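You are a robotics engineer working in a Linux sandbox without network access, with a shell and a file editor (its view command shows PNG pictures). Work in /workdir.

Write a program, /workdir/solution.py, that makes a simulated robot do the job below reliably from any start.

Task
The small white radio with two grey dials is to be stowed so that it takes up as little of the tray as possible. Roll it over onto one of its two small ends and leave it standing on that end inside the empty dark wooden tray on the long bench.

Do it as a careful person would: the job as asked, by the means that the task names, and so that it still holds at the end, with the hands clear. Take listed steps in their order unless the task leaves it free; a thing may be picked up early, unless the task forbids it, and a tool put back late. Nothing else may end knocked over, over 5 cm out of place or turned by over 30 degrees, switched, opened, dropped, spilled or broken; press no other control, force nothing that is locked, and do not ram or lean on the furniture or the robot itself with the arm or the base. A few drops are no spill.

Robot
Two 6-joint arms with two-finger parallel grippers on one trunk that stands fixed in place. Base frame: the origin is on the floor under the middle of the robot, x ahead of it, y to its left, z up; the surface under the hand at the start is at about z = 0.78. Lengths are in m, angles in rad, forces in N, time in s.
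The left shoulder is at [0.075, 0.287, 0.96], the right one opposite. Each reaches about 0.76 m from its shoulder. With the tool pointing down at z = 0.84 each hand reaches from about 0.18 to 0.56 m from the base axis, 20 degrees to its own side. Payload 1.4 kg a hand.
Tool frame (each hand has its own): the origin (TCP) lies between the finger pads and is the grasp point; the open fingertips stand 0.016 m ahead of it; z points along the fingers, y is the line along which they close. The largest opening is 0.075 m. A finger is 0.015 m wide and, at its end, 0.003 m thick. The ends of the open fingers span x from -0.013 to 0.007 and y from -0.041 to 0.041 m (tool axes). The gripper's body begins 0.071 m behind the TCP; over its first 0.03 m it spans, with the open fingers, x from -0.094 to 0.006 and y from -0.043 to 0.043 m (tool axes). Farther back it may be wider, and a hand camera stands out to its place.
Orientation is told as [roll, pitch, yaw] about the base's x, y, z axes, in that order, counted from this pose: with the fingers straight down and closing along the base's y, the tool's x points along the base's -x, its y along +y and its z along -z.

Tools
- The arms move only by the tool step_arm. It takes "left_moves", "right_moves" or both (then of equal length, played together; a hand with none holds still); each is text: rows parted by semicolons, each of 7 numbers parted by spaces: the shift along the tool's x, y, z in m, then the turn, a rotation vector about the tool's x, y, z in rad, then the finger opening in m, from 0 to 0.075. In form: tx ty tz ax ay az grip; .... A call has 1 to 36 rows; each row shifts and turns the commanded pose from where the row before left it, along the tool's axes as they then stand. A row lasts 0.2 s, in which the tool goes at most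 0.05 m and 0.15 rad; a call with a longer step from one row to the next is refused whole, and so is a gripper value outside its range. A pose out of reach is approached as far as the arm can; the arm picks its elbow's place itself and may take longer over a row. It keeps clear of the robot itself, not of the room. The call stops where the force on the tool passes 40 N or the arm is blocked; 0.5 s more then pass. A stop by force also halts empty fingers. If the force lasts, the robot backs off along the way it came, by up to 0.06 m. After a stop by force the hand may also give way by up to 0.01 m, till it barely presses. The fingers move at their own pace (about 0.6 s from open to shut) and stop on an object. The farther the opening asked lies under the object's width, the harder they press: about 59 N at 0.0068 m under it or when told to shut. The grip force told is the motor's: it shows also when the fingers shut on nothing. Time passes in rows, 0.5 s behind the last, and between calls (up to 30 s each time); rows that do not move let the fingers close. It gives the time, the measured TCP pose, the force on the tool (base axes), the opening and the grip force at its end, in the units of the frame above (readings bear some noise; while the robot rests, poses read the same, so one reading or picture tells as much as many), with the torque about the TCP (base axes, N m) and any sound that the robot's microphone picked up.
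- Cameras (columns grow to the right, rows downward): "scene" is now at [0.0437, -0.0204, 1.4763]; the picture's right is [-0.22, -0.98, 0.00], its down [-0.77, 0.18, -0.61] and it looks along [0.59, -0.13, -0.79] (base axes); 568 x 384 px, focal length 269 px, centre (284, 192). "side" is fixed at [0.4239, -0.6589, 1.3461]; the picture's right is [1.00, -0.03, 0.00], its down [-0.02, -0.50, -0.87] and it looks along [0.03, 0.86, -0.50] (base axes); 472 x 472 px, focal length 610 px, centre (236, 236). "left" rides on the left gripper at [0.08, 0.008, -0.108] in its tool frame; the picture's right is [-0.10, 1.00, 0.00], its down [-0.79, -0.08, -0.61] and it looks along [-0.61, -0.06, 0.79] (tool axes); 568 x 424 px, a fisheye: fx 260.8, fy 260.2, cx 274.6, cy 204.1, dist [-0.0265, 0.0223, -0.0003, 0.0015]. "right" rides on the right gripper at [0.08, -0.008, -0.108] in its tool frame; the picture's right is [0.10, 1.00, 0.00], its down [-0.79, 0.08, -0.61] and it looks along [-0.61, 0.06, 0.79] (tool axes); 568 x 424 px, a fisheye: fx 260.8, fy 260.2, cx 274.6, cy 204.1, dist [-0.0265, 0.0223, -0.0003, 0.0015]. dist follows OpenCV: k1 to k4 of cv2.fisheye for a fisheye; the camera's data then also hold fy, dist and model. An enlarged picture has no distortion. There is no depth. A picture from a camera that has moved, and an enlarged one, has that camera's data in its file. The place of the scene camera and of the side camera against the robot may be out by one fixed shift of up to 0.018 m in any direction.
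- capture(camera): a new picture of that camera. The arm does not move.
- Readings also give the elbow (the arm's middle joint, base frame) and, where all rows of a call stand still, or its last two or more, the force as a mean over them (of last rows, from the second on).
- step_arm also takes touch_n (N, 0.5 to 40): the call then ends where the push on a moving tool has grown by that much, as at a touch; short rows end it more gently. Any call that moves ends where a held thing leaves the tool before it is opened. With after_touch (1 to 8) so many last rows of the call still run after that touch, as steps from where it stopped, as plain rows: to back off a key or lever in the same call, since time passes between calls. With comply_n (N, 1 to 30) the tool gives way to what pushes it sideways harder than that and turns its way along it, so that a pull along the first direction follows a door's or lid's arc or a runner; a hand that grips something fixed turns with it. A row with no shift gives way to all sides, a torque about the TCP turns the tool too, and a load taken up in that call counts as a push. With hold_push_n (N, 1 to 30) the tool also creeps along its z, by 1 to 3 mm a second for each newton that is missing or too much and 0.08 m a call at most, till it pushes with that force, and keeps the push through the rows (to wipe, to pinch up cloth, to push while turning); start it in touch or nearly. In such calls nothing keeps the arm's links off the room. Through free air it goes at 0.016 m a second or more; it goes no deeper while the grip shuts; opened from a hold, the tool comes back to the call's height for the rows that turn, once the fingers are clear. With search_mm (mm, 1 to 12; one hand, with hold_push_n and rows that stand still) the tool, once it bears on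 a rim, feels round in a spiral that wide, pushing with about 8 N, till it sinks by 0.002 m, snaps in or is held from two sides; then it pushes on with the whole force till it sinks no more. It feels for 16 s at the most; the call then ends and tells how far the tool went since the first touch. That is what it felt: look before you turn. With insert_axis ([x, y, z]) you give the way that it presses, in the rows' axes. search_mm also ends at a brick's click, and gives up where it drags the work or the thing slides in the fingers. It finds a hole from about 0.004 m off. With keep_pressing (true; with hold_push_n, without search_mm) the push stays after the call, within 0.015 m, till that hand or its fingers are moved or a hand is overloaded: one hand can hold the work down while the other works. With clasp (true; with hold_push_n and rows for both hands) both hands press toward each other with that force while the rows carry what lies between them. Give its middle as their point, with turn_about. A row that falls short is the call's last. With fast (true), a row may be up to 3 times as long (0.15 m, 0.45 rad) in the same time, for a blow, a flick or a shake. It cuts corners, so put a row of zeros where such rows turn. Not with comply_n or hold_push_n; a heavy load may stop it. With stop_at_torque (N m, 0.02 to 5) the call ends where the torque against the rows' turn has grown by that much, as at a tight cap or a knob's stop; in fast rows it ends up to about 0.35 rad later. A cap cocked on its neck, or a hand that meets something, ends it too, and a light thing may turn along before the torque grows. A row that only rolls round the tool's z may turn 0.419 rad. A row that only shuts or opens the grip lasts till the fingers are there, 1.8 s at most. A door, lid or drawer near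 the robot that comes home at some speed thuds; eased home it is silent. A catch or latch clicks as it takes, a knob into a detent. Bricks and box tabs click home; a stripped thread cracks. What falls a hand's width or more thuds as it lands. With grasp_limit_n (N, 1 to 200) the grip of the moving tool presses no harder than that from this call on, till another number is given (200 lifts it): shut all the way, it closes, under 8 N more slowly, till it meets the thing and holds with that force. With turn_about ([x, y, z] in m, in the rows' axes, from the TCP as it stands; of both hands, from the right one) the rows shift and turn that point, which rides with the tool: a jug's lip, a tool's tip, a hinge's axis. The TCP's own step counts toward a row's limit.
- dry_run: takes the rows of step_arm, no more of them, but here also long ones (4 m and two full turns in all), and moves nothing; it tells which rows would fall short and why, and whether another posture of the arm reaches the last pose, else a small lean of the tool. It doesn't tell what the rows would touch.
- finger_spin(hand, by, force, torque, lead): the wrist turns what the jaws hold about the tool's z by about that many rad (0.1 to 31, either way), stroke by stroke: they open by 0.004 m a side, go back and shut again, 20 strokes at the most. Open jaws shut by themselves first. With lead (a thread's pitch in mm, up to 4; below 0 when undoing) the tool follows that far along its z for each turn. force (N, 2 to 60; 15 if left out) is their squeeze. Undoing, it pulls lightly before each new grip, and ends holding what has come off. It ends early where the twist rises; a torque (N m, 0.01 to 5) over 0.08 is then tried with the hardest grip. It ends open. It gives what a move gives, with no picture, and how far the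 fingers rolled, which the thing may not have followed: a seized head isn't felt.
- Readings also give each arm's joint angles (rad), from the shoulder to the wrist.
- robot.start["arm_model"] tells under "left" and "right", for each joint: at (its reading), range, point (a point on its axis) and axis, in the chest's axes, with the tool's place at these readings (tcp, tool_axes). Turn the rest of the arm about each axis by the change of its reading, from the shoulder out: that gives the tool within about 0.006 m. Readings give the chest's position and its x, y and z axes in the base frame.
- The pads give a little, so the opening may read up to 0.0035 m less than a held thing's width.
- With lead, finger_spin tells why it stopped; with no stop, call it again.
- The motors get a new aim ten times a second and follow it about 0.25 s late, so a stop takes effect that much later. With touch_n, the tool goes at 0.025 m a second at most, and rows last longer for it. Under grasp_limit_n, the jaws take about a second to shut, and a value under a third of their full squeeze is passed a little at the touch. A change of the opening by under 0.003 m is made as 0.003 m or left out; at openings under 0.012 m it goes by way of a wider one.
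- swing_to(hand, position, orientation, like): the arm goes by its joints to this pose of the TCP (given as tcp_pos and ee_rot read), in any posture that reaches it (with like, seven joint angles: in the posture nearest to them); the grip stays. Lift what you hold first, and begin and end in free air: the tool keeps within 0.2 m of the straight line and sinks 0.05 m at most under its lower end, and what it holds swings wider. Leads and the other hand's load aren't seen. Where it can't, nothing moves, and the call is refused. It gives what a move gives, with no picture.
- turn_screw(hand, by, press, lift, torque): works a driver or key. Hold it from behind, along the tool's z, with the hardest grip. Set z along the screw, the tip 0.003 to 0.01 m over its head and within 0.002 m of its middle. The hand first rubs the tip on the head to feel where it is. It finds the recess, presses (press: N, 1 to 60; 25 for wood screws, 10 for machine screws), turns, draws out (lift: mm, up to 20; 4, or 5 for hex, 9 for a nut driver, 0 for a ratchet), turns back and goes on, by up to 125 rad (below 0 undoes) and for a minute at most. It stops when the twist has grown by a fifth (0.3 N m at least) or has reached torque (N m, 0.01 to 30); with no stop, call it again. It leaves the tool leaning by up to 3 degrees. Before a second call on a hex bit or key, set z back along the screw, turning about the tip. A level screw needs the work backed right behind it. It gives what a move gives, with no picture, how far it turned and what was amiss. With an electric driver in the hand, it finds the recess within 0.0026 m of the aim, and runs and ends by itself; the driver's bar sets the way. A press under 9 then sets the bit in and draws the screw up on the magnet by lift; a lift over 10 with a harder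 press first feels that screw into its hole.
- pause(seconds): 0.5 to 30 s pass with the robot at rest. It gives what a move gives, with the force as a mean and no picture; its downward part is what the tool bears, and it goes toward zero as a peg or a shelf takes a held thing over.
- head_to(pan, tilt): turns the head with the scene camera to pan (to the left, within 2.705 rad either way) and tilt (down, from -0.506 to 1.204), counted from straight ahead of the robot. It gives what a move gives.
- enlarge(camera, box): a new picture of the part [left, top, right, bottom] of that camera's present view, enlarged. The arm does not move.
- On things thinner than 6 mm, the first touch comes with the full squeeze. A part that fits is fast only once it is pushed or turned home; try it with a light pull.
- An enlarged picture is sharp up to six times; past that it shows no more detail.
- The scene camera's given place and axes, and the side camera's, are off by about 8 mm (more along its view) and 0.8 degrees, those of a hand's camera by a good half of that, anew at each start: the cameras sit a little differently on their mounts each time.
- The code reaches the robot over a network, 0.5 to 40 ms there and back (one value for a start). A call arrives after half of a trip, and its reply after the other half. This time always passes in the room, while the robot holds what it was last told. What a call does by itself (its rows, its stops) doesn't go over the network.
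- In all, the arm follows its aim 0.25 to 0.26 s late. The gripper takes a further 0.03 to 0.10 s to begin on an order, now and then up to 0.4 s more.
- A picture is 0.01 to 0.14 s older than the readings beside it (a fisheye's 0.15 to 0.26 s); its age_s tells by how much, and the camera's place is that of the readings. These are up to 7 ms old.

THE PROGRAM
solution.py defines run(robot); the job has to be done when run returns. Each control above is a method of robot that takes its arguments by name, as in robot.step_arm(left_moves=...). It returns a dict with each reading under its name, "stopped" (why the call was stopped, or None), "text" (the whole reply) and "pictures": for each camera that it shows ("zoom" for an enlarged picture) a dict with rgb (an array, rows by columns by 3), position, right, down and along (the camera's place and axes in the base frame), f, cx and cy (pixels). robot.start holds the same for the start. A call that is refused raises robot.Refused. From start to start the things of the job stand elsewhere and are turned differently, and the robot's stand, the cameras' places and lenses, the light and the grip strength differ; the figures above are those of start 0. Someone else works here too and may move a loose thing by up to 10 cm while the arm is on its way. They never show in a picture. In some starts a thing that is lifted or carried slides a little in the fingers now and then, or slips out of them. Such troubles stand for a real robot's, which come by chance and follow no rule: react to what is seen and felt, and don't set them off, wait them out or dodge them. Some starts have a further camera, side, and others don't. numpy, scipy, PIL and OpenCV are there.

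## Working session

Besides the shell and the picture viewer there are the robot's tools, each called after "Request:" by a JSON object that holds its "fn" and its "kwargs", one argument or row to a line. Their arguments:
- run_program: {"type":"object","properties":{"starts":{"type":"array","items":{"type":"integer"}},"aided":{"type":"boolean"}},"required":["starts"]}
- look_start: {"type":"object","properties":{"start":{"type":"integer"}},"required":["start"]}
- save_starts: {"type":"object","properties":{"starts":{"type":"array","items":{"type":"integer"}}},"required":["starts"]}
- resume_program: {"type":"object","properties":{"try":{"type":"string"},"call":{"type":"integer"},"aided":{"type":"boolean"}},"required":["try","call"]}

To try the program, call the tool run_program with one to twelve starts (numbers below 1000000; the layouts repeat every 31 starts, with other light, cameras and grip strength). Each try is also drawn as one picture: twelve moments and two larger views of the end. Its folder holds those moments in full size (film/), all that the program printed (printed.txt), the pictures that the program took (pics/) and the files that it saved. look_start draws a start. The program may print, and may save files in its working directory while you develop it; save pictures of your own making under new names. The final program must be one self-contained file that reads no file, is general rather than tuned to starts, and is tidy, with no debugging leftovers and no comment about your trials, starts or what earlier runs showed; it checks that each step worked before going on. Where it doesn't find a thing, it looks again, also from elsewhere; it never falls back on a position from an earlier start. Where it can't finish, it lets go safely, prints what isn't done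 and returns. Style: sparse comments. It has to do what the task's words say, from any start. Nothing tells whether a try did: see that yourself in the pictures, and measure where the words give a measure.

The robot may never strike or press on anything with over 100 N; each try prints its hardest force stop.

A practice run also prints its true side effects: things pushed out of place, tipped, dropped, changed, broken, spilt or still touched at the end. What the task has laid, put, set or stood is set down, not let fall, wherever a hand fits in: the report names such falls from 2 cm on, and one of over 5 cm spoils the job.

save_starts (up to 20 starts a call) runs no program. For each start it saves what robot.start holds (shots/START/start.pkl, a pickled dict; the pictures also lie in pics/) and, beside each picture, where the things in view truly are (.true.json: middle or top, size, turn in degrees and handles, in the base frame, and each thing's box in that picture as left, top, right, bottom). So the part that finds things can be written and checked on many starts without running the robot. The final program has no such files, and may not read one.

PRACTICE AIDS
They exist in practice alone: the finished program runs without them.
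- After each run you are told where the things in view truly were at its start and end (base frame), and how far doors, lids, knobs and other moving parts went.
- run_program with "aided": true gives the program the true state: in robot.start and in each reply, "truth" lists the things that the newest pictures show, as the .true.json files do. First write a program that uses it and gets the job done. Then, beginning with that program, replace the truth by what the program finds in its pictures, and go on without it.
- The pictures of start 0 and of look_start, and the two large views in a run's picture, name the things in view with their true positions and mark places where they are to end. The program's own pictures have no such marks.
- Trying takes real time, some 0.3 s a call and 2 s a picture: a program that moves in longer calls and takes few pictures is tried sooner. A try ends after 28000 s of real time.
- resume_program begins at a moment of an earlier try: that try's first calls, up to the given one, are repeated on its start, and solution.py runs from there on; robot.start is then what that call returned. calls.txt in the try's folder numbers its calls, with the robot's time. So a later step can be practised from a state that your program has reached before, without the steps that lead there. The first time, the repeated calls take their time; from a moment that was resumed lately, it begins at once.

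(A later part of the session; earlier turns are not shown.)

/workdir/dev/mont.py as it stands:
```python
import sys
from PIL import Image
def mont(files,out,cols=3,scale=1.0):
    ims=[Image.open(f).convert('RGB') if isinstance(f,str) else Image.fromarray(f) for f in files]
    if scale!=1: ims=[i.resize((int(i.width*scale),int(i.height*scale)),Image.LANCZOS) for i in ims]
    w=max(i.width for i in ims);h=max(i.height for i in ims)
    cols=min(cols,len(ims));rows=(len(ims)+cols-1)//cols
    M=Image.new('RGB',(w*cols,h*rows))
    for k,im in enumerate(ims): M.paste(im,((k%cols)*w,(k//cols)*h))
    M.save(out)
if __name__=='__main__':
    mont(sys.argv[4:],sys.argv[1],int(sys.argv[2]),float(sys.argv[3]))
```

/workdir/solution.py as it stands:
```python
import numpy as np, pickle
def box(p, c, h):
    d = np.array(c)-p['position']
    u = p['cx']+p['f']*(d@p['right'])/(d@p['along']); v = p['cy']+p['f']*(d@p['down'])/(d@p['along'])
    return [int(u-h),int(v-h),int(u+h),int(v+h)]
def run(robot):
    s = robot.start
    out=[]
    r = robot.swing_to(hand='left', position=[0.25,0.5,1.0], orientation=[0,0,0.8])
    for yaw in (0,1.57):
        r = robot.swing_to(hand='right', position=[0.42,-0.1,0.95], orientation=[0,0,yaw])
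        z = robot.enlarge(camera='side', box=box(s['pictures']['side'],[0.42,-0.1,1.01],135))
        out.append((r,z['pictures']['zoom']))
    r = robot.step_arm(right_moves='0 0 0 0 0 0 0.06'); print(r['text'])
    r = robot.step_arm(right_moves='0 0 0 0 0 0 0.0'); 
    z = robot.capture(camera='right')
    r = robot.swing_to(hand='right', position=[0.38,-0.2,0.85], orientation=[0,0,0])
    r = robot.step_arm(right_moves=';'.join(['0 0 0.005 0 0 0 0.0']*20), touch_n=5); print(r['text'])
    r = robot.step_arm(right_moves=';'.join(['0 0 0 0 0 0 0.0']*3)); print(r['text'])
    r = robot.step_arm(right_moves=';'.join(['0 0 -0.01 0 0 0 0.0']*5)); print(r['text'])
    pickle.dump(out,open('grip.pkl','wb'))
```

Request:
{"fn": "run_program", "kwargs": {
  "starts": [0]
}}

```text
start 0: the program ran to its end; ended at 13 s after 12 calls; force stops 0; side effects: none; picture: runs/005_start0/film.png
truly, at the start (base frame, m): battery radio middle [0.58, -0.125, 0.815], turned -53.0 degrees; wooden desk tray middle [0.45, 0.1, 0.807], turned 90.0 degrees; battery radio volume dial middle [0.558, -0.1, 0.858], turned to -0.0 degrees (shut 0.0, open 240.0); battery radio tuning dial middle [0.598, -0.153, 0.858], turned to -0.0 degrees (shut 0.0, open 270.0); visitor badge middle [0.51, -0.33, 0.78], turned -87.0 degrees; taxi receipt middle [0.52, 0.33, 0.781], its own corners [[0.48, 0.362, 0.78], [0.475, 0.306, 0.78], [0.56, 0.298, 0.78], [0.565, 0.355, 0.78]], 100% lying open
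truly, at the end (base frame, m): battery radio middle [0.58, -0.125, 0.815], turned -53.0 degrees; wooden desk tray middle [0.45, 0.1, 0.807], turned 90.0 degrees; visitor badge middle [0.51, -0.33, 0.78], turned -87.0 degrees; battery radio volume dial middle [0.558, -0.1, 0.858], turned to -0.0 degrees (shut 0.0, open 240.0); battery radio tuning dial middle [0.598, -0.153, 0.858], turned to -0.0 degrees (shut 0.0, open 270.0); plant leaf middle [0.2, 0.831, 0.917], turned to -0.1 degrees (shut -40.0, open 40.0); postal scale middle [0.58, -0.49, 0.799], turned -90.0 degrees; postal scale tare key middle [0.502, -0.545, 0.81], slid to -0.0 (shut 0.0, open 0.002); taxi receipt middle [0.52, 0.33, 0.781], its own corners [[0.48, 0.362, 0.78], [0.475, 0.306, 0.78], [0.56, 0.298, 0.78], [0.565, 0.355, 0.78]], 100% lying open
truly, parts that move: battery radio volume dial turns from 0 (shut) to 240 (open) degrees: -0 at the start, -0 to -0 on the way, -0 at the end; battery radio tuning dial turns from 0 (shut) to 270 (open) degrees: -0 at the start, -0 to -0 on the way, -0 at the end; plant leaf turns from -40 (shut) to 40 (open) degrees: -0.1 at the start, -0.1 to -0.1 on the way, -0.1 at the end; postal scale tare key slides from 0 (shut) to 2 (open) mm: -0 at the start, -0 to -0 on the way, -0 at the end
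rce: 0.1
left_joint angles: [-0.808, 0.178, 0.0, 1.546, 1.408, 1.58, -0.005]
left_elbow: [0.1059, 0.3478, 1.22]
right_tcp_pos: [0.3808, -0.1988, 0.7957]
right_ee_rot: [0.002, -0.005, 0.002]
right_contact_force: [-3.0, -0.9, 0.9]
right_ft_torque: [-0.02, -0.05, -0.02]
right_gripper_width: 0.0
right_grip_force: 44.9
right_joint angles: [0.271, 0.599, 0.0, 1.81, 0.728, 1.571, 0.269]
right_elbow: [0.2219, -0.255, 1.178]
right joints allow a turn about the tool's z of: [1.745, -2.443]
chest position: [0.0002, 0.0001, 0.96]
chest axes: [[1.0, 0.0, 0.0], [0.0, 1.0, 0.0], [0.0, 0.0, 1.0]]
head pan, tilt: [-0.223, 0.916]
stopped in row 14 (right hand): the force on the tool changed by as much as was asked; the commanded pose now lies on the row's line, as far along as the tool got
time_s: 11.7
left_tcp_pos: [0.2496, 0.5007, 1.0008]
left_ee_rot: [0.009, -0.007, 0.801]
left_contact_force: [0.0, -0.3, -1.0]
left_mean force: [0.05, -0.21, -0.23]
left_ft_torque: [0.0, -0.03, -0.02]
left_gripper_width: 0.0749
left_grip_force: 0.1
left_joint angles: [-0.808, 0.178, 0.0, 1.546, 1.408, 1.58, -0.005]
left_elbow: [0.1059, 0.3478, 1.22]
right_tcp_pos: [0.3808, -0.1994, 0.7959]
right_ee_rot: [0.002, -0.005, 0.0]
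right_contact_force: [-1.2, -0.5, 1.3]
right_mean force: [-1.16, -0.12, 0.66]
right_ft_torque: [-0.02, -0.06, -0.04]
right_gripper_width: 0.0
right_grip_force: 44.5
right_joint angles: [0.269, 0.599, 0.0, 1.81, 0.728, 1.571, 0.269]
right_elbow: [0.2229, -0.255, 1.178]
right joints allow a turn about the tool's z of: [1.745, -2.443]
chest position: [0.0002, 0.0001, 0.96]
chest axes: [[1.0, 0.0, 0.0], [0.0, 1.0, 0.0], [0.0, 0.0, 1.0]]
head pan, tilt: [-0.223, 0.916]
time_s: 13.2
left_tcp_pos: [0.2496, 0.5007, 1.0008]
left_ee_rot: [0.009, -0.007, 0.801]
left_contact_force: [-1.3, -0.6, -0.8]
left_ft_torque: [0.04, 0.0, -0.02]
left_gripper_width: 0.0749
left_grip_force: 0.1
left_joint angles: [-0.808, 0.178, 0.0, 1.546, 1.408, 1.58, -0.005]
left_elbow: [0.1059, 0.3478, 1.22]
right_tcp_pos: [0.3766, -0.2011, 0.8392]
right_ee_rot: [-0.005, 0.014, 0.0]
right_contact_force: [-1.3, -1.5, -3.3]
right_ft_torque: [0.04, -0.04, 0.03]
right_gripper_width: 0.0
right_grip_force: 44.1
right_joint angles: [0.269, 0.518, 0.0, 1.745, 0.892, 1.571, 0.269]
right_elbow: [0.2049, -0.2602, 1.1891]
right joints allow a turn about the tool's z of: [1.745, -2.443]
chest position: [0.0002, 0.0001, 0.96]
chest axes: [[1.0, 0.0, 0.0], [0.0, 1.0, 0.0], [0.0, 0.0, 1.0]]
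head pan, tilt: [-0.223, 0.916]
```

```bash
cd /workdir; ls runs/005_start0; cat > dev/g.py <<'E'
import pickle,numpy as np,cv2,sys
sys.path.insert(0,'dev')
from mont import mont
from scipy.spatial.transform import Rotation as Rot
out=pickle.load(open('runs/005_start0/grip.pkl','rb'))
ims=[]
for r,p in out:
    R=Rot.from_euler('xyz',r['right_ee_rot']).as_matrix()@np.diag([-1,1,-1.]);t=np.array(r['right_tcp_pos'])
    im=cv2.resize((255*(p['rgb']/255.)**0.6).astype(np.uint8),None,fx=1.6,fy=1.6,interpolation=cv2.INTER_CUBIC)
    def pr(q):
        d=R@np.array(q)+t-p['position'];return (int(1.6*(p['cx']+p['f']*(d@p['right'])/(d@p['along']))),int(1.6*(p['cy']+p['f']*(d@p['down'])/(d@p['along']))))
    for s in (-1,1):
        poly=[(-0.013,s*.041,.016),(0.007,s*.041,.016),(.007,s*.06,-.06),(-.094,s*.06,-.06),(-.04,s*.05,-.03)]
        cv2.polylines(im,[np.array([pr(q) for q in poly])],True,(255,0,0) if s>0 else (0,0,255),1)
    for z in (-.071,-.101):
        poly=[(-.094,-.043,z),(.006,-.043,z),(.006,.043,z),(-.094,.043,z)]
        cv2.polylines(im,[np.array([pr(q) for q in poly])],True,(0,255,0),1)
    for q in ((.08,-.008,-.108),(-.044,0,-.1663)): cv2.circle(im,pr(q),4,(255,255,0),1)
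    ims.append(im)
mont(ims,'dev/m.png',2)
E
python3 dev/g.py
```

```text
calls.txt
film
film.png
grip.pkl
pics
printed.txt
solution.py
```

View /workdir/dev/m.png

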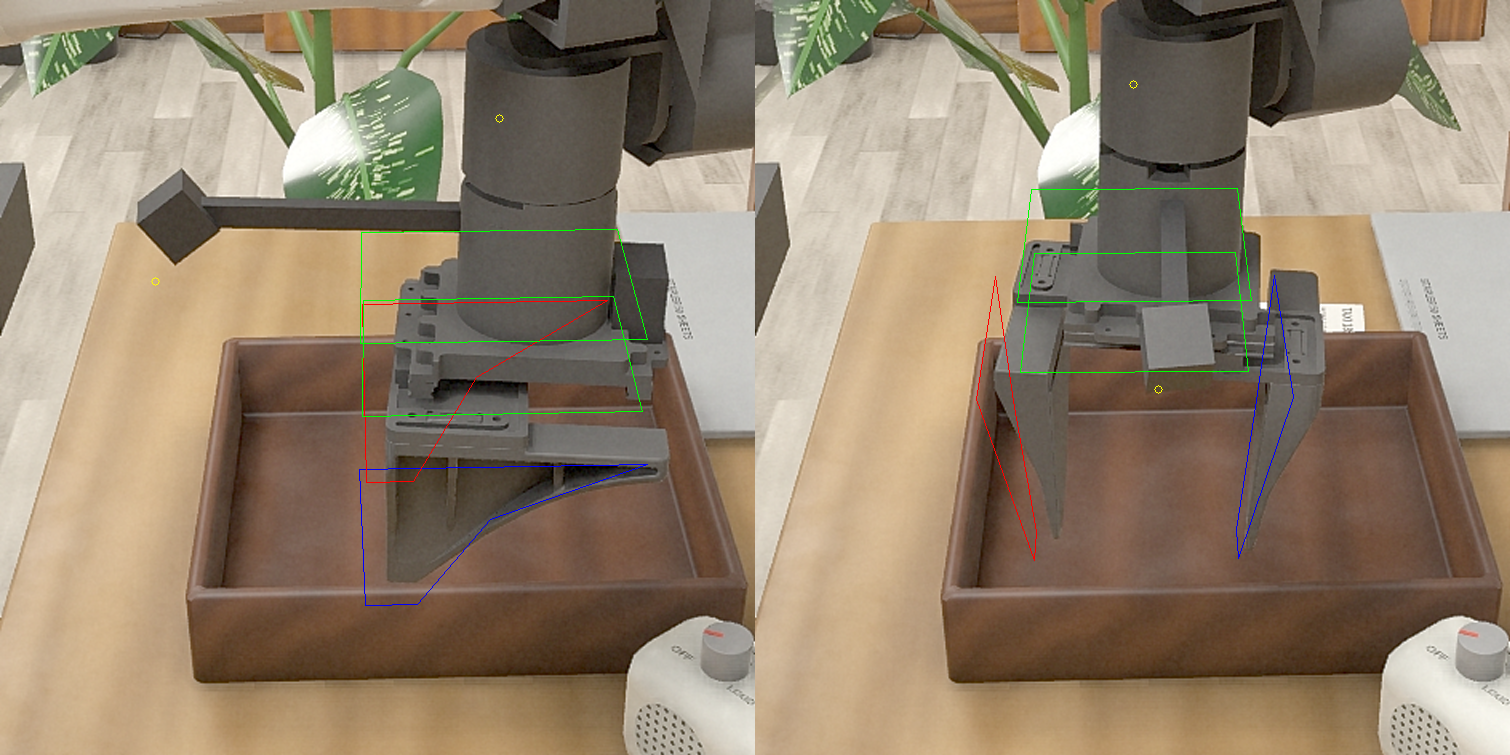

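```bash
cd /workdir; mkdir -p src; cat > src/a_base.py <<'E'
"""Roll the white radio onto one of its small ends and stand it inside the wooden tray."""
import itertools
from collections import namedtuple

import cv2
import numpy as np
from scipy import ndimage
from scipy.spatial.transform import Rotation

BENCH = 0.78
UP = np.array([0.0, 0.0, 1.0])

# Rounded boxes. The radio's x runs along it, its y across its faces, its z toward the dials.
Shape = namedtuple("Shape", "half radius")
RADIO = Shape(np.array([0.075, 0.030, 0.035]), 0.015)
TRAY = Shape(np.array([0.125, 0.135, 0.0275]), 0.004)
DIAL_TOPS = np.array([[-0.033, 0.0, 0.052], [0.033, 0.0, 0.052]])
DIAL_RADIUS = 0.011
TRAY_WALL = 0.010
TRAY_FLOOR = 0.007

OPEN = 0.075
TOOL_DOWN = np.diag([-1.0, 1.0, -1.0])
WRIST_IN_TOOL = np.array([-0.044, 0.0, -0.1663])


# ---------------------------------------------------------------- poses

def pose(rotation=None, position=(0, 0, 0)):
    result = np.eye(4)
    if rotation is not None:
        result[:3, :3] = rotation
    result[:3, 3] = position
    return result


def turn(vector):
    return Rotation.from_rotvec(vector).as_matrix()


def turn_between(a, b):
    """The smallest rotation that takes direction a to direction b."""
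    axis = np.cross(a, b)
    length = np.linalg.norm(axis)
    return turn(axis / max(length, 1e-9) * np.arctan2(length, a @ b))


def shifted(poses, offset):
    result = np.array(poses)
    result[..., :3, 3] += offset
    return result


def transform(poses, points):
    return points @ np.swapaxes(poses[..., :3, :3], -1, -2) + poses[..., None, :3, 3]


def difference(a, b):
    """Shift and rotation vector that lead from pose a to pose b, in a's axes."""
    step = np.linalg.inv(a) @ b
    return step[:3, 3], Rotation.from_matrix(step[:3, :3]).as_rotvec()


def gap(a, b):
    return tuple(np.linalg.norm(part) for part in difference(a, b))


def angle(a, b):
    return np.arctan2(np.linalg.norm(np.cross(a, b)), a @ b)


def unit(vectors):
    return vectors / np.maximum(np.linalg.norm(vectors, axis=-1, keepdims=True), 1e-12)


def box_distance(points, half, radius=0.0):
    excess = np.abs(points) - (half - radius)
    outside = np.linalg.norm(np.maximum(excess, 0), axis=-1)
    return outside + np.minimum(excess.max(axis=-1), 0) - radius

E
cat > src/b_kin.py <<'E'

# ---------------------------------------------------------------- arm

class Kinematics:
    """Closed-form kinematics of one arm; joint vectors leave out the robot's fixed third entry."""
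    MOVING = [0, 1, 3, 4, 5, 6]
    UPRIGHT = np.array([0, 0, 1, 1, 1, 0]) * np.pi / 2

    def __init__(self, model, chest):
        self.axes = unit(np.array(model["axis"])[self.MOVING])
        self.points = np.array(model["point"])[self.MOVING] + chest
        self.at = np.array(model["at"])[self.MOVING]
        self.limits = np.array(model["range"])[self.MOVING]
        self.tool = pose(Rotation.from_matrix(np.array(model["tool_axes"]).T).as_matrix(),
                         np.array(model["tcp"]) + chest)
        moves = self._moves(self.UPRIGHT)
        points = np.array([transform(m, p[None])[0] for m, p in zip(moves, self.points)])
        axes = np.array([m[:3, :3] @ a for m, a in zip(moves, self.axes)])
        wrist = transform(moves[-1] @ self.tool, WRIST_IN_TOOL[None])[0]
        self.signs = np.sign([axes[0, 2], axes[4, 0], -axes[5, 2]])
        self.base = np.append(points[0, :2], points[1, 2])
        self.shoulder = points[1, 0] - points[0, 0]
        self.upper = points[2, 2] - points[1, 2]
        forearm = points[3] - points[2]
        self.fore, self.crook = np.hypot(forearm[0], forearm[2]), np.arctan2(forearm[2], forearm[0])
        self.drop = points[3, 2] - wrist[2]

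    def _moves(self, joints):
        moves, total = [], np.eye(4)
        for axis, point, change in zip(self.axes, self.points, joints - self.at):
            rotation = turn(axis * change)
            total = total @ pose(rotation, point - rotation @ point)
            moves.append(total)
        return moves

    def forward(self, joints):
        return self._moves(joints)[-1] @ self.tool

    def inverse(self, tools):
        """Joint angles for tool poses, their margin to the limits (rad), and the wrist motors' places."""
        x, z = tools[..., :3, 0], tools[..., :3, 2]
        wrist = transform(tools, WRIST_IN_TOOL[None])[..., 0, :]
        radial = unit((wrist - self.base) * [1, 1, 0])
        pitch = np.arctan2(-(z * radial).sum(-1), -z[..., 2])
        sideways = np.arcsin(np.clip((z * np.cross(UP, radial)).sum(-1), -1, 1))
        cos, sin = np.cos(pitch)[..., None], np.sin(pitch)[..., None]
        ahead = cos * radial - sin * UP
        roll = np.arctan2(-(x * np.cross(z, ahead)).sum(-1), -(x * ahead).sum(-1))
        knuckle = wrist + self.drop * (sin * radial + cos * UP)
        out = ((knuckle - self.base) * radial).sum(-1) - self.shoulder
        height = knuckle[..., 2] - self.base[2]
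        cos_bend = (out ** 2 + height ** 2 - self.upper ** 2 - self.fore ** 2) / (2 * self.upper * self.fore)
        bend = np.arccos(np.clip(cos_bend, -1, 1))
        lean = np.arctan2(out, height) - np.arctan2(self.fore * np.sin(bend), self.upper + self.fore * np.cos(bend))
        elbow = bend + self.crook
        joints = np.stack([self.signs[0] * np.arctan2(radial[..., 1], radial[..., 0]), lean, elbow,
                           pitch - lean - elbow + np.pi, self.signs[1] * sideways + np.pi / 2,
                           self.signs[2] * roll], axis=-1)
        margin = np.minimum(joints - self.limits[:, 0], self.limits[:, 1] - joints).min(-1)
        margin = np.minimum(margin, 4 * (0.95 - cos_bend))
        return joints, margin, np.stack([knuckle, wrist + 0.065 * ahead], axis=-2)

    def path(self, start, end, stride=0.03, swing=0.11):
        """Tool poses from start to end, evenly spaced in the joints."""
        a, b = self.inverse(start)[0], self.inverse(end)[0]
        probe = [self.forward(q) for q in np.linspace(a, b, 9)]
        steps = np.array([gap(p, q) for p, q in zip(probe, probe[1:])]) / [stride, swing]
        count = max(2, int(np.ceil(8 * steps.max())))
        return np.array([self.forward(q) for q in np.linspace(a, b, count + 1)[1:]])

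E
cat > src/c_plan.py <<'E'

# ---------------------------------------------------------------- planning

def hand_spheres():
    """Spheres (x, y, z, radius) in the tool frame that cover the open hand and its camera."""
    finger = [(0.005, 0.040, 0.014, 0.003), (-0.011, 0.040, 0.014, 0.003), (0.003, 0.043, -0.010, 0.005),
              (-0.025, 0.042, -0.008, 0.004), (0.001, 0.047, -0.035, 0.008), (-0.045, 0.046, -0.033, 0.007),
              (0.0, 0.054, -0.060, 0.010), (-0.045, 0.054, -0.058, 0.010), (-0.088, 0.052, -0.058, 0.009)]
    body = [(x, y, -0.086, 0.015) for x in (-0.007, -0.032, -0.057, -0.082) for y in (0.0, 0.03)]
    rest = [(-0.044, 0, -0.125, 0.033), (-0.044, 0, -0.17, 0.035), (0.088, 0, -0.118, 0.026),
            (0.055, 0, -0.122, 0.012), (0.02, 0, -0.125, 0.012)]
    mirrored = [(x, -y, z, r) for x, y, z, r in finger + body if y]
    return np.array(finger + body + rest + mirrored)


HAND = hand_spheres()
RADIO_CORNERS = np.array(list(itertools.product((-1, 1), repeat=3))) * (RADIO.half - RADIO.radius)
RADIO_SPHERES = np.vstack([RADIO_CORNERS, RADIO_CORNERS * [0.33, 1, 1], DIAL_TOPS - 0.008 * UP])
MOUNT = (np.array([0.0, 0.0, 0.45]), np.array([0.15, 0.45, 0.45]))
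STANDOFF = 0.085
LIFT = 0.095

Plan = namedtuple("Plan", "side grip grasp goal score")


def radio_distance(points):
    """Distance of points, given in the radio's frame, from the radio and its dials."""
    distance = box_distance(points, RADIO.half, RADIO.radius)
    for top in DIAL_TOPS:
        radial = np.linalg.norm(points[..., :2] - top[:2], axis=-1) - DIAL_RADIUS
        axial = np.abs(points[..., 2] - top[2] + 0.01) - 0.01
        distance = np.minimum(distance, np.hypot(np.maximum(radial, 0), np.maximum(axial, 0))
                              + np.minimum(np.maximum(radial, axial), 0))
    return distance


class Room:
    """What the hand has to keep clear of: bench, tray, the arms' mount and the clutter in the overview."""

    def __init__(self, tray, overview=None):
        self.tray = tray
        self.overview = overview

    def in_tray(self, points):
        """How far points lie inside the tray's walls, seen from above."""
        local = transform(np.linalg.inv(self.tray), points)
        return -box_distance(local[..., :2], TRAY.half[:2] - TRAY_WALL)

    def distance(self, points, floor=True):
        inside = self.in_tray(points)
        above_rim = points[..., 2] - BENCH - 2 * TRAY.half[2]
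        beside_wall = np.abs(inside + TRAY_WALL / 2) - TRAY_WALL / 2
        distance = np.minimum(np.hypot(np.maximum(above_rim, 0), np.maximum(beside_wall, 0)),
                              box_distance(points - MOUNT[0], MOUNT[1]))
        if floor:
            distance = np.minimum(distance, points[..., 2] - BENCH - TRAY_FLOOR * (inside > 0))
        return distance

    def hand_clearance(self, arm, tools):
        centres = transform(tools, HAND[:, :3])
        motors = arm.inverse(tools)[2]
        return np.minimum((self.distance(centres) - HAND[:, 3]).min(-1), self.distance(motors).min(-1) - 0.045)

    def radio_clearance(self, radios, floor=True):
        return self.distance(transform(radios, RADIO_SPHERES), floor).min(-1) - RADIO.radius

    def ease(self, arm, tools):
        """1 where the arm has ample room in its joints and around the hand, 0 or less where it has none."""
        return np.minimum(np.minimum(arm.inverse(tools)[1] / 0.25, self.hand_clearance(arm, tools) / 0.03), 1)


def backed_off(tools, distance=STANDOFF):
    return shifted(tools, -distance * tools[..., :3, 2])


def top_axis(radio):
    """Index and sign of the radio's own axis that points up."""
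    index = int(np.argmax(np.abs(radio[2, :3])))
    return index, np.sign(radio[2, index])


def grips(radio):
    """Tool poses in the radio's frame, each with the end that is to be on top and a merit."""
    index, sign = top_axis(radio)
    axes = np.eye(3)
    closing = axes[2] if index == 1 else axes[1]
    if index == 0:
        sides = [(sign, face * axes[2], np.radians(np.arange(20, 91, 10))) for face in (-1, 1)]
    else:
        sides = [(end, sign * axes[index], np.radians(np.arange(0, 76, 5))) for end in (-1, 1)]
    for end, near, leans in sides:
        for lean, flip, offset in itertools.product(leans, (-1, 1), (0.0, 0.01, 0.02, 0.03, 0.04)):
            z = -np.cos(lean) * near - np.sin(lean) * end * axes[0]
            y = flip * closing
            grip = pose(np.column_stack([np.cross(y, z), y, z]), end * offset * axes[0] + 0.004 * near)
            sweep = transform(np.array([backed_off(grip, d) for d in (0, 0.02, 0.04)]), HAND[:, :3])
            room = radio_distance(sweep) - HAND[:, 3]
            beside = np.abs(HAND[:, 1]) > 0.035
            if room[:, ~beside].min() > 0.014 and room[:, beside].min() > 0.001:
                yield grip, end, -6 * offset


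def standing_goals(room, end):
    """Poses of the radio on its end inside the tray, with a merit for lying near the middle."""
    upright = turn_between(np.array([end, 0.0, 0.0]), UP)
    goals, merits = [], []
    for x, y in itertools.product((-0.05, -0.025, 0, 0.025, 0.05), repeat=2):
        position = transform(room.tray, np.array([[x, y, 0.0]]))[0]
        position[2] = BENCH + TRAY_FLOOR + RADIO.half[0]
        for yaw in np.radians(np.arange(0, 360, 10)):
            goals.append(pose(turn(yaw * UP) @ upright, position))
            merits.append(-4 * np.hypot(x, y))
    return np.array(goals), np.array(merits)


def grasp_ease(arm, room, grasp):
    tools = np.array([grasp, backed_off(grasp, 0.04), backed_off(grasp), shifted(grasp, LIFT * UP)])
    return room.ease(arm, tools).min()


def place_ease(arm, room, tools):
    stages = [tools, shifted(tools, LIFT * 0.8 * UP), backed_off(tools)]
    return np.min([room.ease(arm, stage) for stage in stages], axis=0)


def plans(arms, room, radio):
    """Ways to take the radio and stand it in the tray in one go, the best first."""
    goals = {end: standing_goals(room, end) for end in (-1, 1)}
    found = []
    for grip, end, grip_merit in grips(radio):
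        grasp = radio @ grip
        for side, arm in arms.items():
            taking = grasp_ease(arm, room, grasp)
            if taking <= 0:
                continue
            places, merits = goals[end]
            reachable = arm.inverse(places @ grip)[1] > 0
            if not reachable.any():
                continue
            places, merits = places[reachable], merits[reachable]
            placing = place_ease(arm, room, places @ grip)
            scores = np.minimum(placing, taking) + 0.2 * (placing + taking) + merits + grip_merit
            best = np.argmax(scores)
            if placing[best] > 0:
                found.append((Plan(side, grip, grasp, places[best], scores[best]), taking, placing[best]))
    return sorted(found, key=lambda p: -p[0].score)

E
cat > dev/common.py <<'E'
import sys,pickle,json,glob,types,numpy as np
np.set_printoptions(precision=4,suppress=True,linewidth=200)
def load_src():
    m=types.ModuleType('S'); sys.modules['S']=m
    exec(compile(''.join(open(f).read() for f in sorted(glob.glob('/workdir/src/*.py'))),'/workdir/solution.py','exec'),m.__dict__); return m
S=load_src()
def start(i): return pickle.load(open(f'/workdir/shots/{i}/start.pkl','rb'))
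def truth(i):
    th={}
    for f in glob.glob(f'/workdir/shots/{i}/pics/*.true.json'):
        for t in json.load(open(f))['things']: th[t['name']]=t
    return th
def tpose(t): return S.pose(S.turn(np.radians(t['yaw'])*S.UP),t['centre'])
E
cat > dev/tplan.py <<'E'
from common import *
import time
s=start(0)
arms={k:S.Kinematics(s['arm_model'][k],np.array(s['chest position'])) for k in ('left','right')}
rng=np.random.default_rng(0)
for k,a in arms.items():
    for _ in range(3):
        q=np.array([0,.5,1.5,1,1.57,0])+rng.uniform(-.5,.5,6)
        print(k,a.inverse(a.forward(q))[0]-q)
for i in range(31):
    th=truth(i);R=tpose(th['battery radio']);room=S.Room(tpose(th['wooden desk tray']))
    t=time.time();P=S.plans(arms,room,R);dt=time.time()-t
    if not P: print(i,'none');continue
    p,ta,pl=P[0];a=arms[p.side];T=p.goal@p.grip
    sg=lambda T:np.degrees(np.arccos(-T[2,2]))*(1 if T[2,0]<0 else -1)
    print(i,p.side,'%.2f take %.2f place %.2f'%(p.score,ta,pl),'lean %.0f -> %.0f'%(sg(p.grasp),sg(T)),'off',p.grip[0,3],'d %.3f'%np.linalg.norm((p.goal-room.tray)[:2,3]),np.round(a.inverse(p.grasp)[0],2),np.round(a.inverse(T)[0],2),'%.1fs'%dt)
E
cd dev; python3 tplan.py
```

```text
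left [-0.0002 -0.0002  0.0001  0.     -0.0002 -0.0001]
left [-0.0002  0.0001 -0.0002  0.     -0.     -0.0001]
left [-0.0002 -0.0001 -0.0001  0.0001 -0.0002 -0.0002]
right [ 0.0001 -0.      0.0001  0.      0.      0.0001]
right [ 0.0001 -0.      0.      0.0001 -0.0001  0.0001]
right [ 0.0001 -0.0001  0.0001  0.     -0.      0.0001]
0 left 0.47 take 0.42 place 1.00 lean 45 -> -45 off -0.04 d 0.000 [ 0.63  1.09  0.97  0.32  1.36 -0.21] [0.12 0.57 1.74 0.71 0.79 1.74] 0.2s
1 right 0.73 take 0.71 place 0.81 lean 50 -> -40 off -0.01 d 0.056 [ 0.33  0.68  1.78 -0.09  1.12 -0.42] [ 1.2   1.05  0.95  0.98  2.25 -1.82] 0.3s
2 right 0.76 take 0.60 place 0.80 lean -35 -> 55 off -0.02 d 0.000 [0.04 1.   1.21 1.05 0.97 1.36] [ 0.88  0.42  1.97 -0.08  1.02 -0.44] 0.9s
3 left 0.35 take 0.25 place 0.56 lean 50 -> -40 off 0.01 d 0.000 [0.68 0.99 1.19 0.19 2.02 0.42] [0.01 0.62 1.74 0.78 0.87 1.59] 0.3s
4 right 0.57 take 0.71 place 0.64 lean 50 -> -40 off 0.01 d 0.071 [ 0.42  0.89  1.4  -0.03  1.65  0.07] [0.6  1.03 1.   0.91 0.9  1.9 ] 0.2s
5 left 0.67 take 0.71 place 0.72 lean 25 -> -65 off -0.03 d 0.035 [ 0.63  0.81  1.34  0.55  1.54 -0.07] [ 0.6   0.63  1.97  0.34  2.7  -1.8 ] 0.4s
6 right 0.72 take 0.71 place 0.73 lean 30 -> -60 off 0.01 d 0.056 [0.39 0.71 1.53 0.54 1.96 0.79] [ 1.    1.09  1.1   0.87  2.62 -1.67] 0.3s
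7 right 0.59 take 0.66 place 0.90 lean 25 -> -65 off -0.04 d 0.035 [0.47 0.96 1.05 1.   1.99 1.25] [ 1.14  0.96  1.28  0.71  2.7  -1.77] 0.4s
8 left 0.42 take 0.44 place 0.65 lean 30 -> -60 off 0.04 d 0.000 [ 0.6   1.01  1.    0.7   1.27 -0.57] [-0.14  0.47  2.11  0.79  0.54  1.3 ] 0.2s
9 right 0.82 take 0.71 place 0.83 lean 50 -> -40 off -0.01 d 0.035 [0.45 0.84 1.43 0.39 2.33 0.92] [ 1.23  1.05  0.95  1.    2.26 -1.79] 0.6s
10 left 0.91 take 0.71 place 0.88 lean 50 -> -40 off 0.02 d 0.000 [ 0.7   0.84  1.5  -0.03  1.85  0.24] [-0.1   0.56  1.79  0.88  0.88  1.43] 0.4s
11 left 0.75 take 0.71 place 0.78 lean 30 -> -60 off 0.01 d 0.050 [0.7  0.92 1.17 0.6  1.84 0.5 ] [0.03 0.61 2.02 0.46 0.52 1.63] 0.5s
12 left 0.91 take 0.75 place 0.91 lean 45 -> -45 off 0.03 d 0.000 [0.87 0.8  1.52 0.05 1.75 0.18] [0.02 0.35 2.12 0.81 0.8  1.36] 1.0s
13 left 0.91 take 0.71 place 0.88 lean 50 -> -40 off -0.02 d 0.000 [0.95 0.97 1.19 0.44 2.29 0.83] [-0.13  0.22  2.3   0.6   0.87  1.62] 0.4s
14 right 0.91 take 0.71 place 0.86 lean 50 -> -40 off 0.02 d 0.000 [ 0.12  0.5   2.12 -0.31  1.26 -0.27] [ 1.19  0.85  1.28  0.83  2.25 -1.84] 0.3s
15 right 0.84 take 0.71 place 0.90 lean 50 -> -40 off 0.01 d 0.035 [ 0.45  0.64  1.87 -0.21  1.84  0.23] [ 1.19  1.04  0.97  0.96  2.25 -1.83] 0.3s
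16 right 0.66 take 0.64 place 0.79 lean -20 -> 70 off 0.01 d 0.050 [ 0.48  0.86  1.35  0.93  1.92 -1.58] [ 0.84  0.38  2.41 -0.87  1.54 -0.01] 0.6s
17 left 0.91 take 0.71 place 0.89 lean 50 -> -40 off -0.02 d 0.000 [0.99 1.01 1.12 0.42 2.26 0.75] [0.04 0.49 1.9  0.86 0.88 1.4 ] 0.4s
18 right 0.82 take 0.71 place 0.84 lean 50 -> -40 off -0.01 d 0.035 [ 0.15  0.73  1.6   0.64  0.71 -1.34] [ 1.2   1.04  0.97  0.97  2.25 -1.82] 0.7s
19 right 0.74 take 0.71 place 0.72 lean 30 -> -60 off 0.02 d 0.035 [0.45 0.82 1.33 0.69 2.01 0.94] [0.67 1.05 1.14 0.71 0.54 1.85] 0.3s
20 right 0.82 take 0.72 place 0.86 lean 35 -> -55 off 0.02 d 0.025 [0.31 0.99 1.06 0.67 2.02 0.75] [0.5  1.08 1.02 0.83 0.63 1.84] 0.2s
21 right 0.91 take 0.71 place 0.88 lean 50 -> -40 off -0.02 d 0.000 [ 0.3   0.57  2.01 -0.31  1.57 -0.  ] [ 1.16  0.85  1.28  0.96  2.27 -1.65] 0.3s
22 right 0.85 take 0.71 place 0.75 lean 50 -> -40 off 0.01 d 0.025 [ 0.34  0.45  2.2  -0.34  1.88  0.27] [0.76 1.   1.05 0.9  0.9  1.87] 0.3s
23 right 0.77 take 0.69 place 0.75 lean 30 -> -60 off -0.01 d 0.035 [0.34 0.97 1.05 0.78 1.98 0.84] [0.58 0.76 1.75 0.55 0.53 1.67] 0.3s
24 left 0.71 take 0.63 place 0.97 lean 40 -> -50 off 0.04 d 0.000 [0.76 0.94 1.17 0.53 2.08 0.73] [-0.02  0.62  1.71  0.84  0.7   1.53] 0.3s
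25 right 0.92 take 0.71 place 0.89 lean 50 -> -40 off -0.02 d 0.000 [ 0.26  0.45  2.21 -0.37  1.34 -0.2 ] [0.63 0.9  1.19 0.96 0.88 1.71] 0.3s
26 right 0.80 take 0.71 place 0.82 lean 50 -> -40 off 0.02 d 0.025 [ 0.22  0.51  2.11 -0.34  1.42 -0.13] [ 1.18  1.    1.01  0.95  2.25 -1.86] 0.3s
27 right 0.92 take 0.71 place 0.90 lean 50 -> -40 off -0.02 d 0.000 [ 0.47  0.54  2.06 -0.3   1.84  0.23] [0.7  0.85 1.29 0.86 0.89 1.8 ] 0.4s
28 right 0.91 take 0.71 place 0.88 lean 50 -> -40 off 0.02 d 0.000 [ 0.05  0.59  1.95 -0.19  1.15 -0.39] [0.53 0.76 1.45 0.78 0.89 1.81] 0.3s
29 right 0.86 take 0.71 place 1.00 lean 50 -> -40 off -0.01 d 0.035 [ 0.32  0.45  2.18 -0.24  2.06  0.47] [ 1.08  0.96  1.12  0.94  2.26 -1.76] 0.3s
30 right 0.91 take 0.71 place 0.85 lean 50 -> -40 off 0.02 d 0.000 [ 0.37  0.97  1.19  0.52  0.81 -0.93] [ 1.31  0.91  1.18  0.98  2.27 -1.69] 0.6s
```

```bash
cd /workdir; cat > src/e_motion.py <<'E'

# ---------------------------------------------------------------- motion

class Setback(Exception):
    """A step did not work out."""


def straight(start, end, stride=0.02, swing=0.08):
    shift, spin = difference(start, end)
    count = max(1, int(np.ceil(max(np.linalg.norm(shift) / stride, np.linalg.norm(spin) / swing))))
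    return np.array([start @ pose(turn(spin * t), shift * t) for t in np.arange(1, count + 1) / count])


class Hand:
    """One arm. Rows count from the commanded pose, so that pose is tracked as `aim`."""

    def __init__(self, robot, side):
        self.robot, self.side = robot, side
        self.arm = Kinematics(robot.start["arm_model"][side], np.array(robot.start["chest position"]))
        self.opening = OPEN
        self.read(robot.start)
        self.aim = self.tool

    def read(self, reply):
        rotation = Rotation.from_euler("xyz", reply[self.side + "_ee_rot"]).as_matrix() @ TOOL_DOWN
        self.tool = pose(rotation, reply[self.side + "_tcp_pos"])
        self.width = reply[self.side + "_gripper_width"]

    def follow(self, path, **options):
        """Run through the poses. Returns why the arm stopped early, or None."""
        for first in range(0, len(path), 36):
            part = path[first:first + 36]
            rows = [np.concatenate([*difference(a, b), [self.opening]]) for a, b in zip([self.aim, *part], part)]
            text = ";".join(" ".join(f"{value:.6f}" for value in row) for row in rows)
            reply = self.robot.step_arm(**{self.side + "_moves": text}, **options)
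            self.read(reply)
            if reply["stopped"]:
                self.aim = self.tool
                return reply["stopped"]
            self.aim = part[-1]
        return None

    def move(self, path):
        stopped = self.follow(path)
        if stopped:
            raise Setback(f"the {self.side} arm was stopped: {stopped}")

    def settle(self, target, tries=2):
        """Take out what sag and friction leave between the reading and the target."""
        for _ in range(tries):
            distance, twist = gap(self.tool, target)
            if distance < 0.002 and twist < 0.015:
                break
            self.move(straight(self.aim, self.aim @ np.linalg.inv(self.tool) @ target))

    def fingers(self, opening, **options):
        self.opening = opening
        self.follow(np.array([self.aim] * 3), **options)

E
cat > dev/logwrap.py <<'E'

# ---- development wrapper
import pickle as _pickle, json as _json
class _Log:
    def __init__(self, robot):
        self._r = robot; self.start = robot.start; self.Refused = robot.Refused; self.log = []; self.n = 0
    def __getattr__(self, name):
        f = getattr(self._r, name)
        def call(**kw):
            r = f(**kw); self.n += 1
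            e = {k: v for k, v in r.items() if k != 'pictures'}
            e['pictures'] = {c: {a: b for a, b in p.items() if a != 'rgb'} for c, p in r.get('pictures', {}).items()}
            self.log.append((self.n, name, kw, e)); self.last = r
            return r
        return call
    def mark(self, tag, **kw): self.log.append((self.n, 'mark', tag, kw))
_run = run
def run(robot):
    global LOG
    LOG = _Log(robot)
    try: _run(LOG)
    finally:
        s = {k: v for k, v in robot.start.items() if k != 'pictures'}
        s['pictures'] = {c: {a: b for a, b in p.items() if a != 'rgb'} for c, p in robot.start.get('pictures', {}).items()}
        _pickle.dump((s, LOG.log), open('log.pkl', 'wb'))
E
cat > dev/aided1.py <<'E'

def true_thing(reply, name):
    for t in reply.get('truth', []) if isinstance(reply.get('truth'), list) else reply['truth']['things']:
        if t['name'] == name: return t
def tp(t): return pose(turn(np.radians(t['yaw'])*UP), t['centre'])
def zoom(robot, p, c, size):
    d = np.array(c)-p['position']; z = d@p['along']
    u = p['cx']+p['f']*(d@p['right'])/z; v = p['cy']+p['f']*(d@p['down'])/z; h = p['f']*size/z
    return robot.enlarge(camera='scene', box=[int(u-h*1.4), int(v-h), int(u+h*1.4), int(v+h)])
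def tell(tag, r, hand):
    t = true_thing(r, 'battery radio'); d = true_thing(r, 'battery radio volume dial')
    print(tag, 'w', hand.width, 'radio', t and (t['centre'], t['yaw'], t['tilt'], t['foot_top_z']), 'in tool', t and np.round(transform(np.linalg.inv(hand.tool), np.array([t['centre']]))[0], 4), 'off', np.round(gap(hand.aim, hand.tool), 4))
def run(robot):
    hands = {s: Hand(robot, s) for s in ('left', 'right')}
    for h in hands.values():
        out = 0.55 if h.side == 'left' else -0.55
        park = pose(turn(out*UP)@TOOL_DOWN, h.arm.base*[1,1,0]+[0.24*np.cos(out), 0.24*np.sin(out), 1.01])
        h.move(h.arm.path(h.aim, park, 0.045, 0.14))
    robot.head_to(pan=0.0, tilt=0.98)
    robot.mark('overview'); r = robot.capture(camera='scene'); ov = r['pictures']['scene']
    radio = tp(true_thing(r, 'battery radio')); room = Room(tp(true_thing(r, 'wooden desk tray')))
    robot.mark('zoom radio'); zoom(robot, ov, radio[:3,3], 0.11)
    for attempt in range(3):
        plan = plans({s: h.arm for s, h in hands.items()}, room, radio)[0][0]
        h = hands[plan.side]
        def look(tag):
            robot.mark(tag, side=h.side, grip=plan.grip); r = robot.capture(camera=h.side); tell(tag, r, h); return r
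        pre = backed_off(plan.grasp)
        h.move(h.arm.path(h.aim, shifted(pre, 0.04*UP))); h.move(straight(h.aim, pre)); h.settle(pre)
        r = look('pre')
        t = true_thing(r, 'battery radio') or true_thing(robot.capture(camera='scene'), 'battery radio')
        if np.linalg.norm(t['centre']-radio[:3,3]) < 0.004: break
        print('moved'); radio = tp(t)
        h.move(straight(h.aim, shifted(pre, 0.04*UP)))
    near = backed_off(plan.grasp, 0.05)
    h.move(straight(h.aim, near)); h.settle(near); look('near')
    print(h.follow(straight(h.aim, plan.grasp, 0.01))); h.settle(plan.grasp); look('at')
    h.fingers(0.0); print(robot.last['text'].split('\n')[11:18]); look('shut')
    print(h.follow(straight(h.aim, shifted(plan.grasp, LIFT*UP)))); look('lifted')
    place = plan.goal@plan.grip
    print(h.follow(h.arm.path(h.aim, shifted(place, 0.8*LIFT*UP)))); look('over')
    low = shifted(place, 0.025*UP)
    print(h.follow(straight(h.aim, low))); h.settle(low); look('low')
    robot.mark('zoom low'); zoom(robot, ov, plan.goal[:3,3], 0.14)
    print(h.follow(straight(h.aim, shifted(h.aim, -0.05*UP), 0.004), touch_n=5)); look('touch')
    h.fingers(OPEN); look('open')
    print(h.follow(straight(h.aim, backed_off(h.aim), 0.01))); look('back')
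    robot.mark('zoom end'); zoom(robot, ov, plan.goal[:3,3], 0.14)
E
cat src/a_base.py src/b_kin.py src/c_plan.py src/e_motion.py dev/aided1.py dev/logwrap.py > solution.py
```

```text
(no output)
```

Request:
{"fn": "run_program", "kwargs": {
  "starts": [1,2],
  "aided": true
}}

```text
start 1: the program ran to its end; ended at 32 s after 35 calls; force stops 0; side effects: wood tray was pushed out of place; picture: runs/006_start1/film.png
truly, at the start (base frame, m): battery radio middle [0.539, -0.068, 0.815], turned 54.0 degrees; wooden desk tray middle [0.436, 0.173, 0.807], turned -2.0 degrees; postal scale tare key middle [0.502, -0.495, 0.81], slid to -0.0 (shut 0.0, open 0.002); battery radio volume dial middle [0.522, -0.097, 0.858], turned to 0.0 degrees (shut 0.0, open 240.0); battery radio tuning dial middle [0.561, -0.043, 0.858], turned to 0.0 degrees (shut 0.0, open 270.0); postal scale middle [0.58, -0.44, 0.799], turned -90.0 degrees; visitor badge middle [0.51, -0.28, 0.78], turned -87.0 degrees
truly, at the end (base frame, m): battery radio middle [0.375, 0.156, 0.859], turned 20.0 degrees; wooden desk tray middle [0.424, 0.225, 0.807], turned 0.0 degrees; battery radio volume dial middle [0.333, 0.167, 0.892], turned to 0.0 degrees (shut 0.0, open 240.0); battery radio tuning dial middle [0.333, 0.167, 0.826], turned to 0.0 degrees (shut 0.0, open 270.0); taxi receipt middle [0.518, 0.388, 0.781], its own corners [[0.476, 0.417, 0.78], [0.475, 0.36, 0.78], [0.56, 0.359, 0.78], [0.561, 0.416, 0.78]], 100% lying open; top bench drawer near the plant middle [0.438, 0.33, 0.64], slid to 0.0 (shut 0.0, open 0.39)
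truly, parts that move: postal scale tare key slides from 0 (shut) to 2 (open) mm: -0 at the start, -0 to -0 on the way, -0 at the end; battery radio volume dial turns from 0 (shut) to 240 (open) degrees: 0 at the start, 0 to 0 on the way, 0 at the end; battery radio tuning dial turns from 0 (shut) to 270 (open) degrees: 0 at the start, 0 to 0 on the way, 0 at the end; top bench drawer near the plant slides from 0 (shut) to 390 (open) mm: 0 at the start, 0 to 0 on the way, 0 at the end; label printer print key slides from 0 (shut) to 2 (open) mm: -0 at the start, -0 to -0 on the way, -0 at the end; middle bench drawer near the plant slides from 0 (shut) to 390 (open) mm: 0 at the start, 0 to 0 on the way, 0 at the end
pre w 0.075 radio ([0.539, -0.068, 0.815], 54.0, 0, [0.78, 0.85]) in tool [-0.0114  0.0004  0.1013] off [0.0065 0.015 ]
near w 0.075 radio ([0.539, -0.068, 0.815], 54.0, 0, [0.78, 0.85]) in tool [-0.0089  0.0023  0.0668] off [0.0041 0.0074]
None
at w 0.075 radio ([0.539, -0.068, 0.815], 54.0, 0, [0.78, 0.85]) in tool [-0.0059  0.0019  0.0166] off [0.0083 0.0125]
['right_ee_rot: [-0.021, -0.796, 0.953]', 'right_contact_force: [0.3, -1.5, 1.8]', 'right_mean force: [-0.72, -0.92, 1.7]', 'right_ft_torque: [-0.03, 0.06, 0.01]', 'right_gripper_width: 0.0611', 'right_grip_force: 51.0', 'right_joint angles: [0.34, 0.675, 0.0, 1.723, 0.038, 1.166, -0.454]']
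shut w 0.0611 radio ([0.537, -0.067, 0.815], 54.0, 0, [0.78, 0.85]) in tool [-0.0057  0.0049  0.0163] off [0.0086 0.0147]
None
lifted w 0.0609 radio ([0.513, -0.075, 0.87], 55.0, 5, [0.828, 0.911]) in tool [-0.0047  0.0071  0.0193] off [0.0379 0.1078]
None
over w 0.0607 radio ([0.378, 0.156, 0.915], 118.0, 89, [0.839, 0.991]) in tool [-0.0088 -0.0084  0.0147] off [0.0269 0.091 ]
None
low w 0.0607 radio ([0.386, 0.155, 0.885], 19.0, 94, [0.806, 0.963]) in tool [-0.008  -0.0067  0.0142] off [0.0454 0.1243]
stopped in row 2 (right hand): the force on the tool changed by as much as was asked; the commanded pose now lies on the row's line, as far along as the tool got
touch w 0.0607 radio ([0.378, 0.153, 0.863], 128.0, 90, [0.788, 0.939]) in tool [-0.0084 -0.0081  0.0154] off [0. 0.]
open w 0.0747 radio ([0.375, 0.156, 0.859], 20.0, 90, [0.784, 0.934]) in tool [-0.0232 -0.0089  0.018 ] off [0.0093 0.05  ]
None
back w 0.0747 radio ([0.375, 0.156, 0.859], 20.0, 90, [0.784, 0.934]) in tool [-0.034  -0.0069  0.1104] off [0.0173 0.0707]

start 2: the program ran to its end; ended at 33 s after 35 calls; force stops 0; side effects: wood tray was pushed out of place; picture: runs/006_start2/film.png
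truly, at the start (base frame, m): battery radio middle [0.494, -0.135, 0.815], turned 102.0 degrees; wooden desk tray middle [0.311, 0.118, 0.807], turned -87.0 degrees; battery radio volume dial middle [0.504, -0.166, 0.858], turned to 0.0 degrees (shut 0.0, open 240.0); battery radio tuning dial middle [0.49, -0.102, 0.858], turned to 0.0 degrees (shut 0.0, open 270.0); visitor badge middle [0.51, -0.28, 0.78], turned -87.0 degrees; postal scale tare key middle [0.502, -0.495, 0.81], slid to -0.0 (shut 0.0, open 0.002)
truly, at the end (base frame, m): battery radio middle [0.302, 0.242, 0.819], turned -90.0 degrees; wooden desk tray middle [0.299, 0.223, 0.807], turned -88.0 degrees; battery radio tuning dial middle [0.299, 0.209, 0.862], turned to 0.0 degrees (shut 0.0, open 270.0); battery radio volume dial middle [0.299, 0.275, 0.862], turned to 0.0 degrees (shut 0.0, open 240.0); taxi receipt middle [0.52, 0.38, 0.781], its own corners [[0.48, 0.412, 0.78], [0.475, 0.356, 0.78], [0.56, 0.348, 0.78], [0.565, 0.405, 0.78]], 100% lying open; top bench drawer near the plant middle [0.438, 0.33, 0.64], slid to 0.0 (shut 0.0, open 0.39); visitor badge middle [0.51, -0.28, 0.78], turned -87.0 degrees
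truly, parts that move: battery radio volume dial turns from 0 (shut) to 240 (open) degrees: 0 at the start, 0 to 0 on the way, 0 at the end; battery radio tuning dial turns from 0 (shut) to 270 (open) degrees: 0 at the start, 0 to 0 on the way, 0 at the end; postal scale tare key slides from 0 (shut) to 2 (open) mm: -0 at the start, -0 to -0 on the way, -0 at the end; top bench drawer near the plant slides from 0 (shut) to 390 (open) mm: 0 at the start, 0 to 0 on the way, 0 at the end; label printer print key slides from 0 (shut) to 2 (open) mm: -0 at the start, -0 to -0 on the way, -0 at the end; label printer lid turns from 0 (shut) to 95 (open) degrees: -0 at the start, -0 to -0 on the way, -0 at the end
pre w 0.075 radio ([0.494, -0.135, 0.815], 102.0, 0, [0.78, 0.85]) in tool [0.0147 0.0018 0.0989] off [0.0037 0.0108]
near w 0.075 radio ([0.494, -0.135, 0.815], 102.0, 0, [0.78, 0.85]) in tool [0.0153 0.     0.0636] off [0.0085 0.018 ]
None
at w 0.075 radio ([0.494, -0.135, 0.815], 102.0, 0, [0.78, 0.85]) in tool [0.0153 0.0021 0.012 ] off [0.0022 0.0109]
['right_ee_rot: [-0.009, 0.611, -1.367]', 'right_contact_force: [0.9, -0.5, 0.6]', 'right_mean force: [-2.11, -0.22, 0.23]', 'right_ft_torque: [-0.02, 0.05, 0.07]', 'right_gripper_width: 0.06', 'right_grip_force: 53.3', 'right_joint angles: [0.037, 1.009, 0.0, 1.211, 1.047, 0.972, 1.363]']
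shut w 0.06 radio ([0.492, -0.135, 0.815], 102.0, 0, [0.78, 0.85]) in tool [ 0.0157 -0.0011  0.0124] off [0.0018 0.0104]
None
lifted w 0.06 radio ([0.489, -0.141, 0.882], 102.0, 3, [0.842, 0.921]) in tool [ 0.0154 -0.0001  0.0139] off [0.0296 0.0653]
None
over w 0.06 radio ([0.307, 0.104, 0.911], -101.0, 84, [0.833, 0.99]) in tool [0.0169 0.0025 0.0138] off [0.0272 0.0904]
None
low w 0.06 radio ([0.308, 0.127, 0.91], -45.0, 88, [0.833, 0.988]) in tool [0.0122 0.005  0.0108] off [0.0672 0.1808]
stopped in row 3 (right hand): the force on the tool changed by as much as was asked; the commanded pose now lies on the row's line, as far along as the tool got
touch w 0.0597 radio ([0.305, 0.131, 0.909], -77.0, 84, [0.83, 0.987]) in tool [0.0152 0.0046 0.0089] off [0. 0.]
open w 0.0747 radio ([0.302, 0.242, 0.819], -90.0, 0, [0.784, 0.854]) in tool [0.0371 0.006  0.1505] off [0.0024 0.0121]
None
back w 0.0747 radio ([0.302, 0.242, 0.819], -90.0, 0, [0.784, 0.854]) in tool [0.0337 0.0142 0.2347] off [0.0046 0.0347]
```

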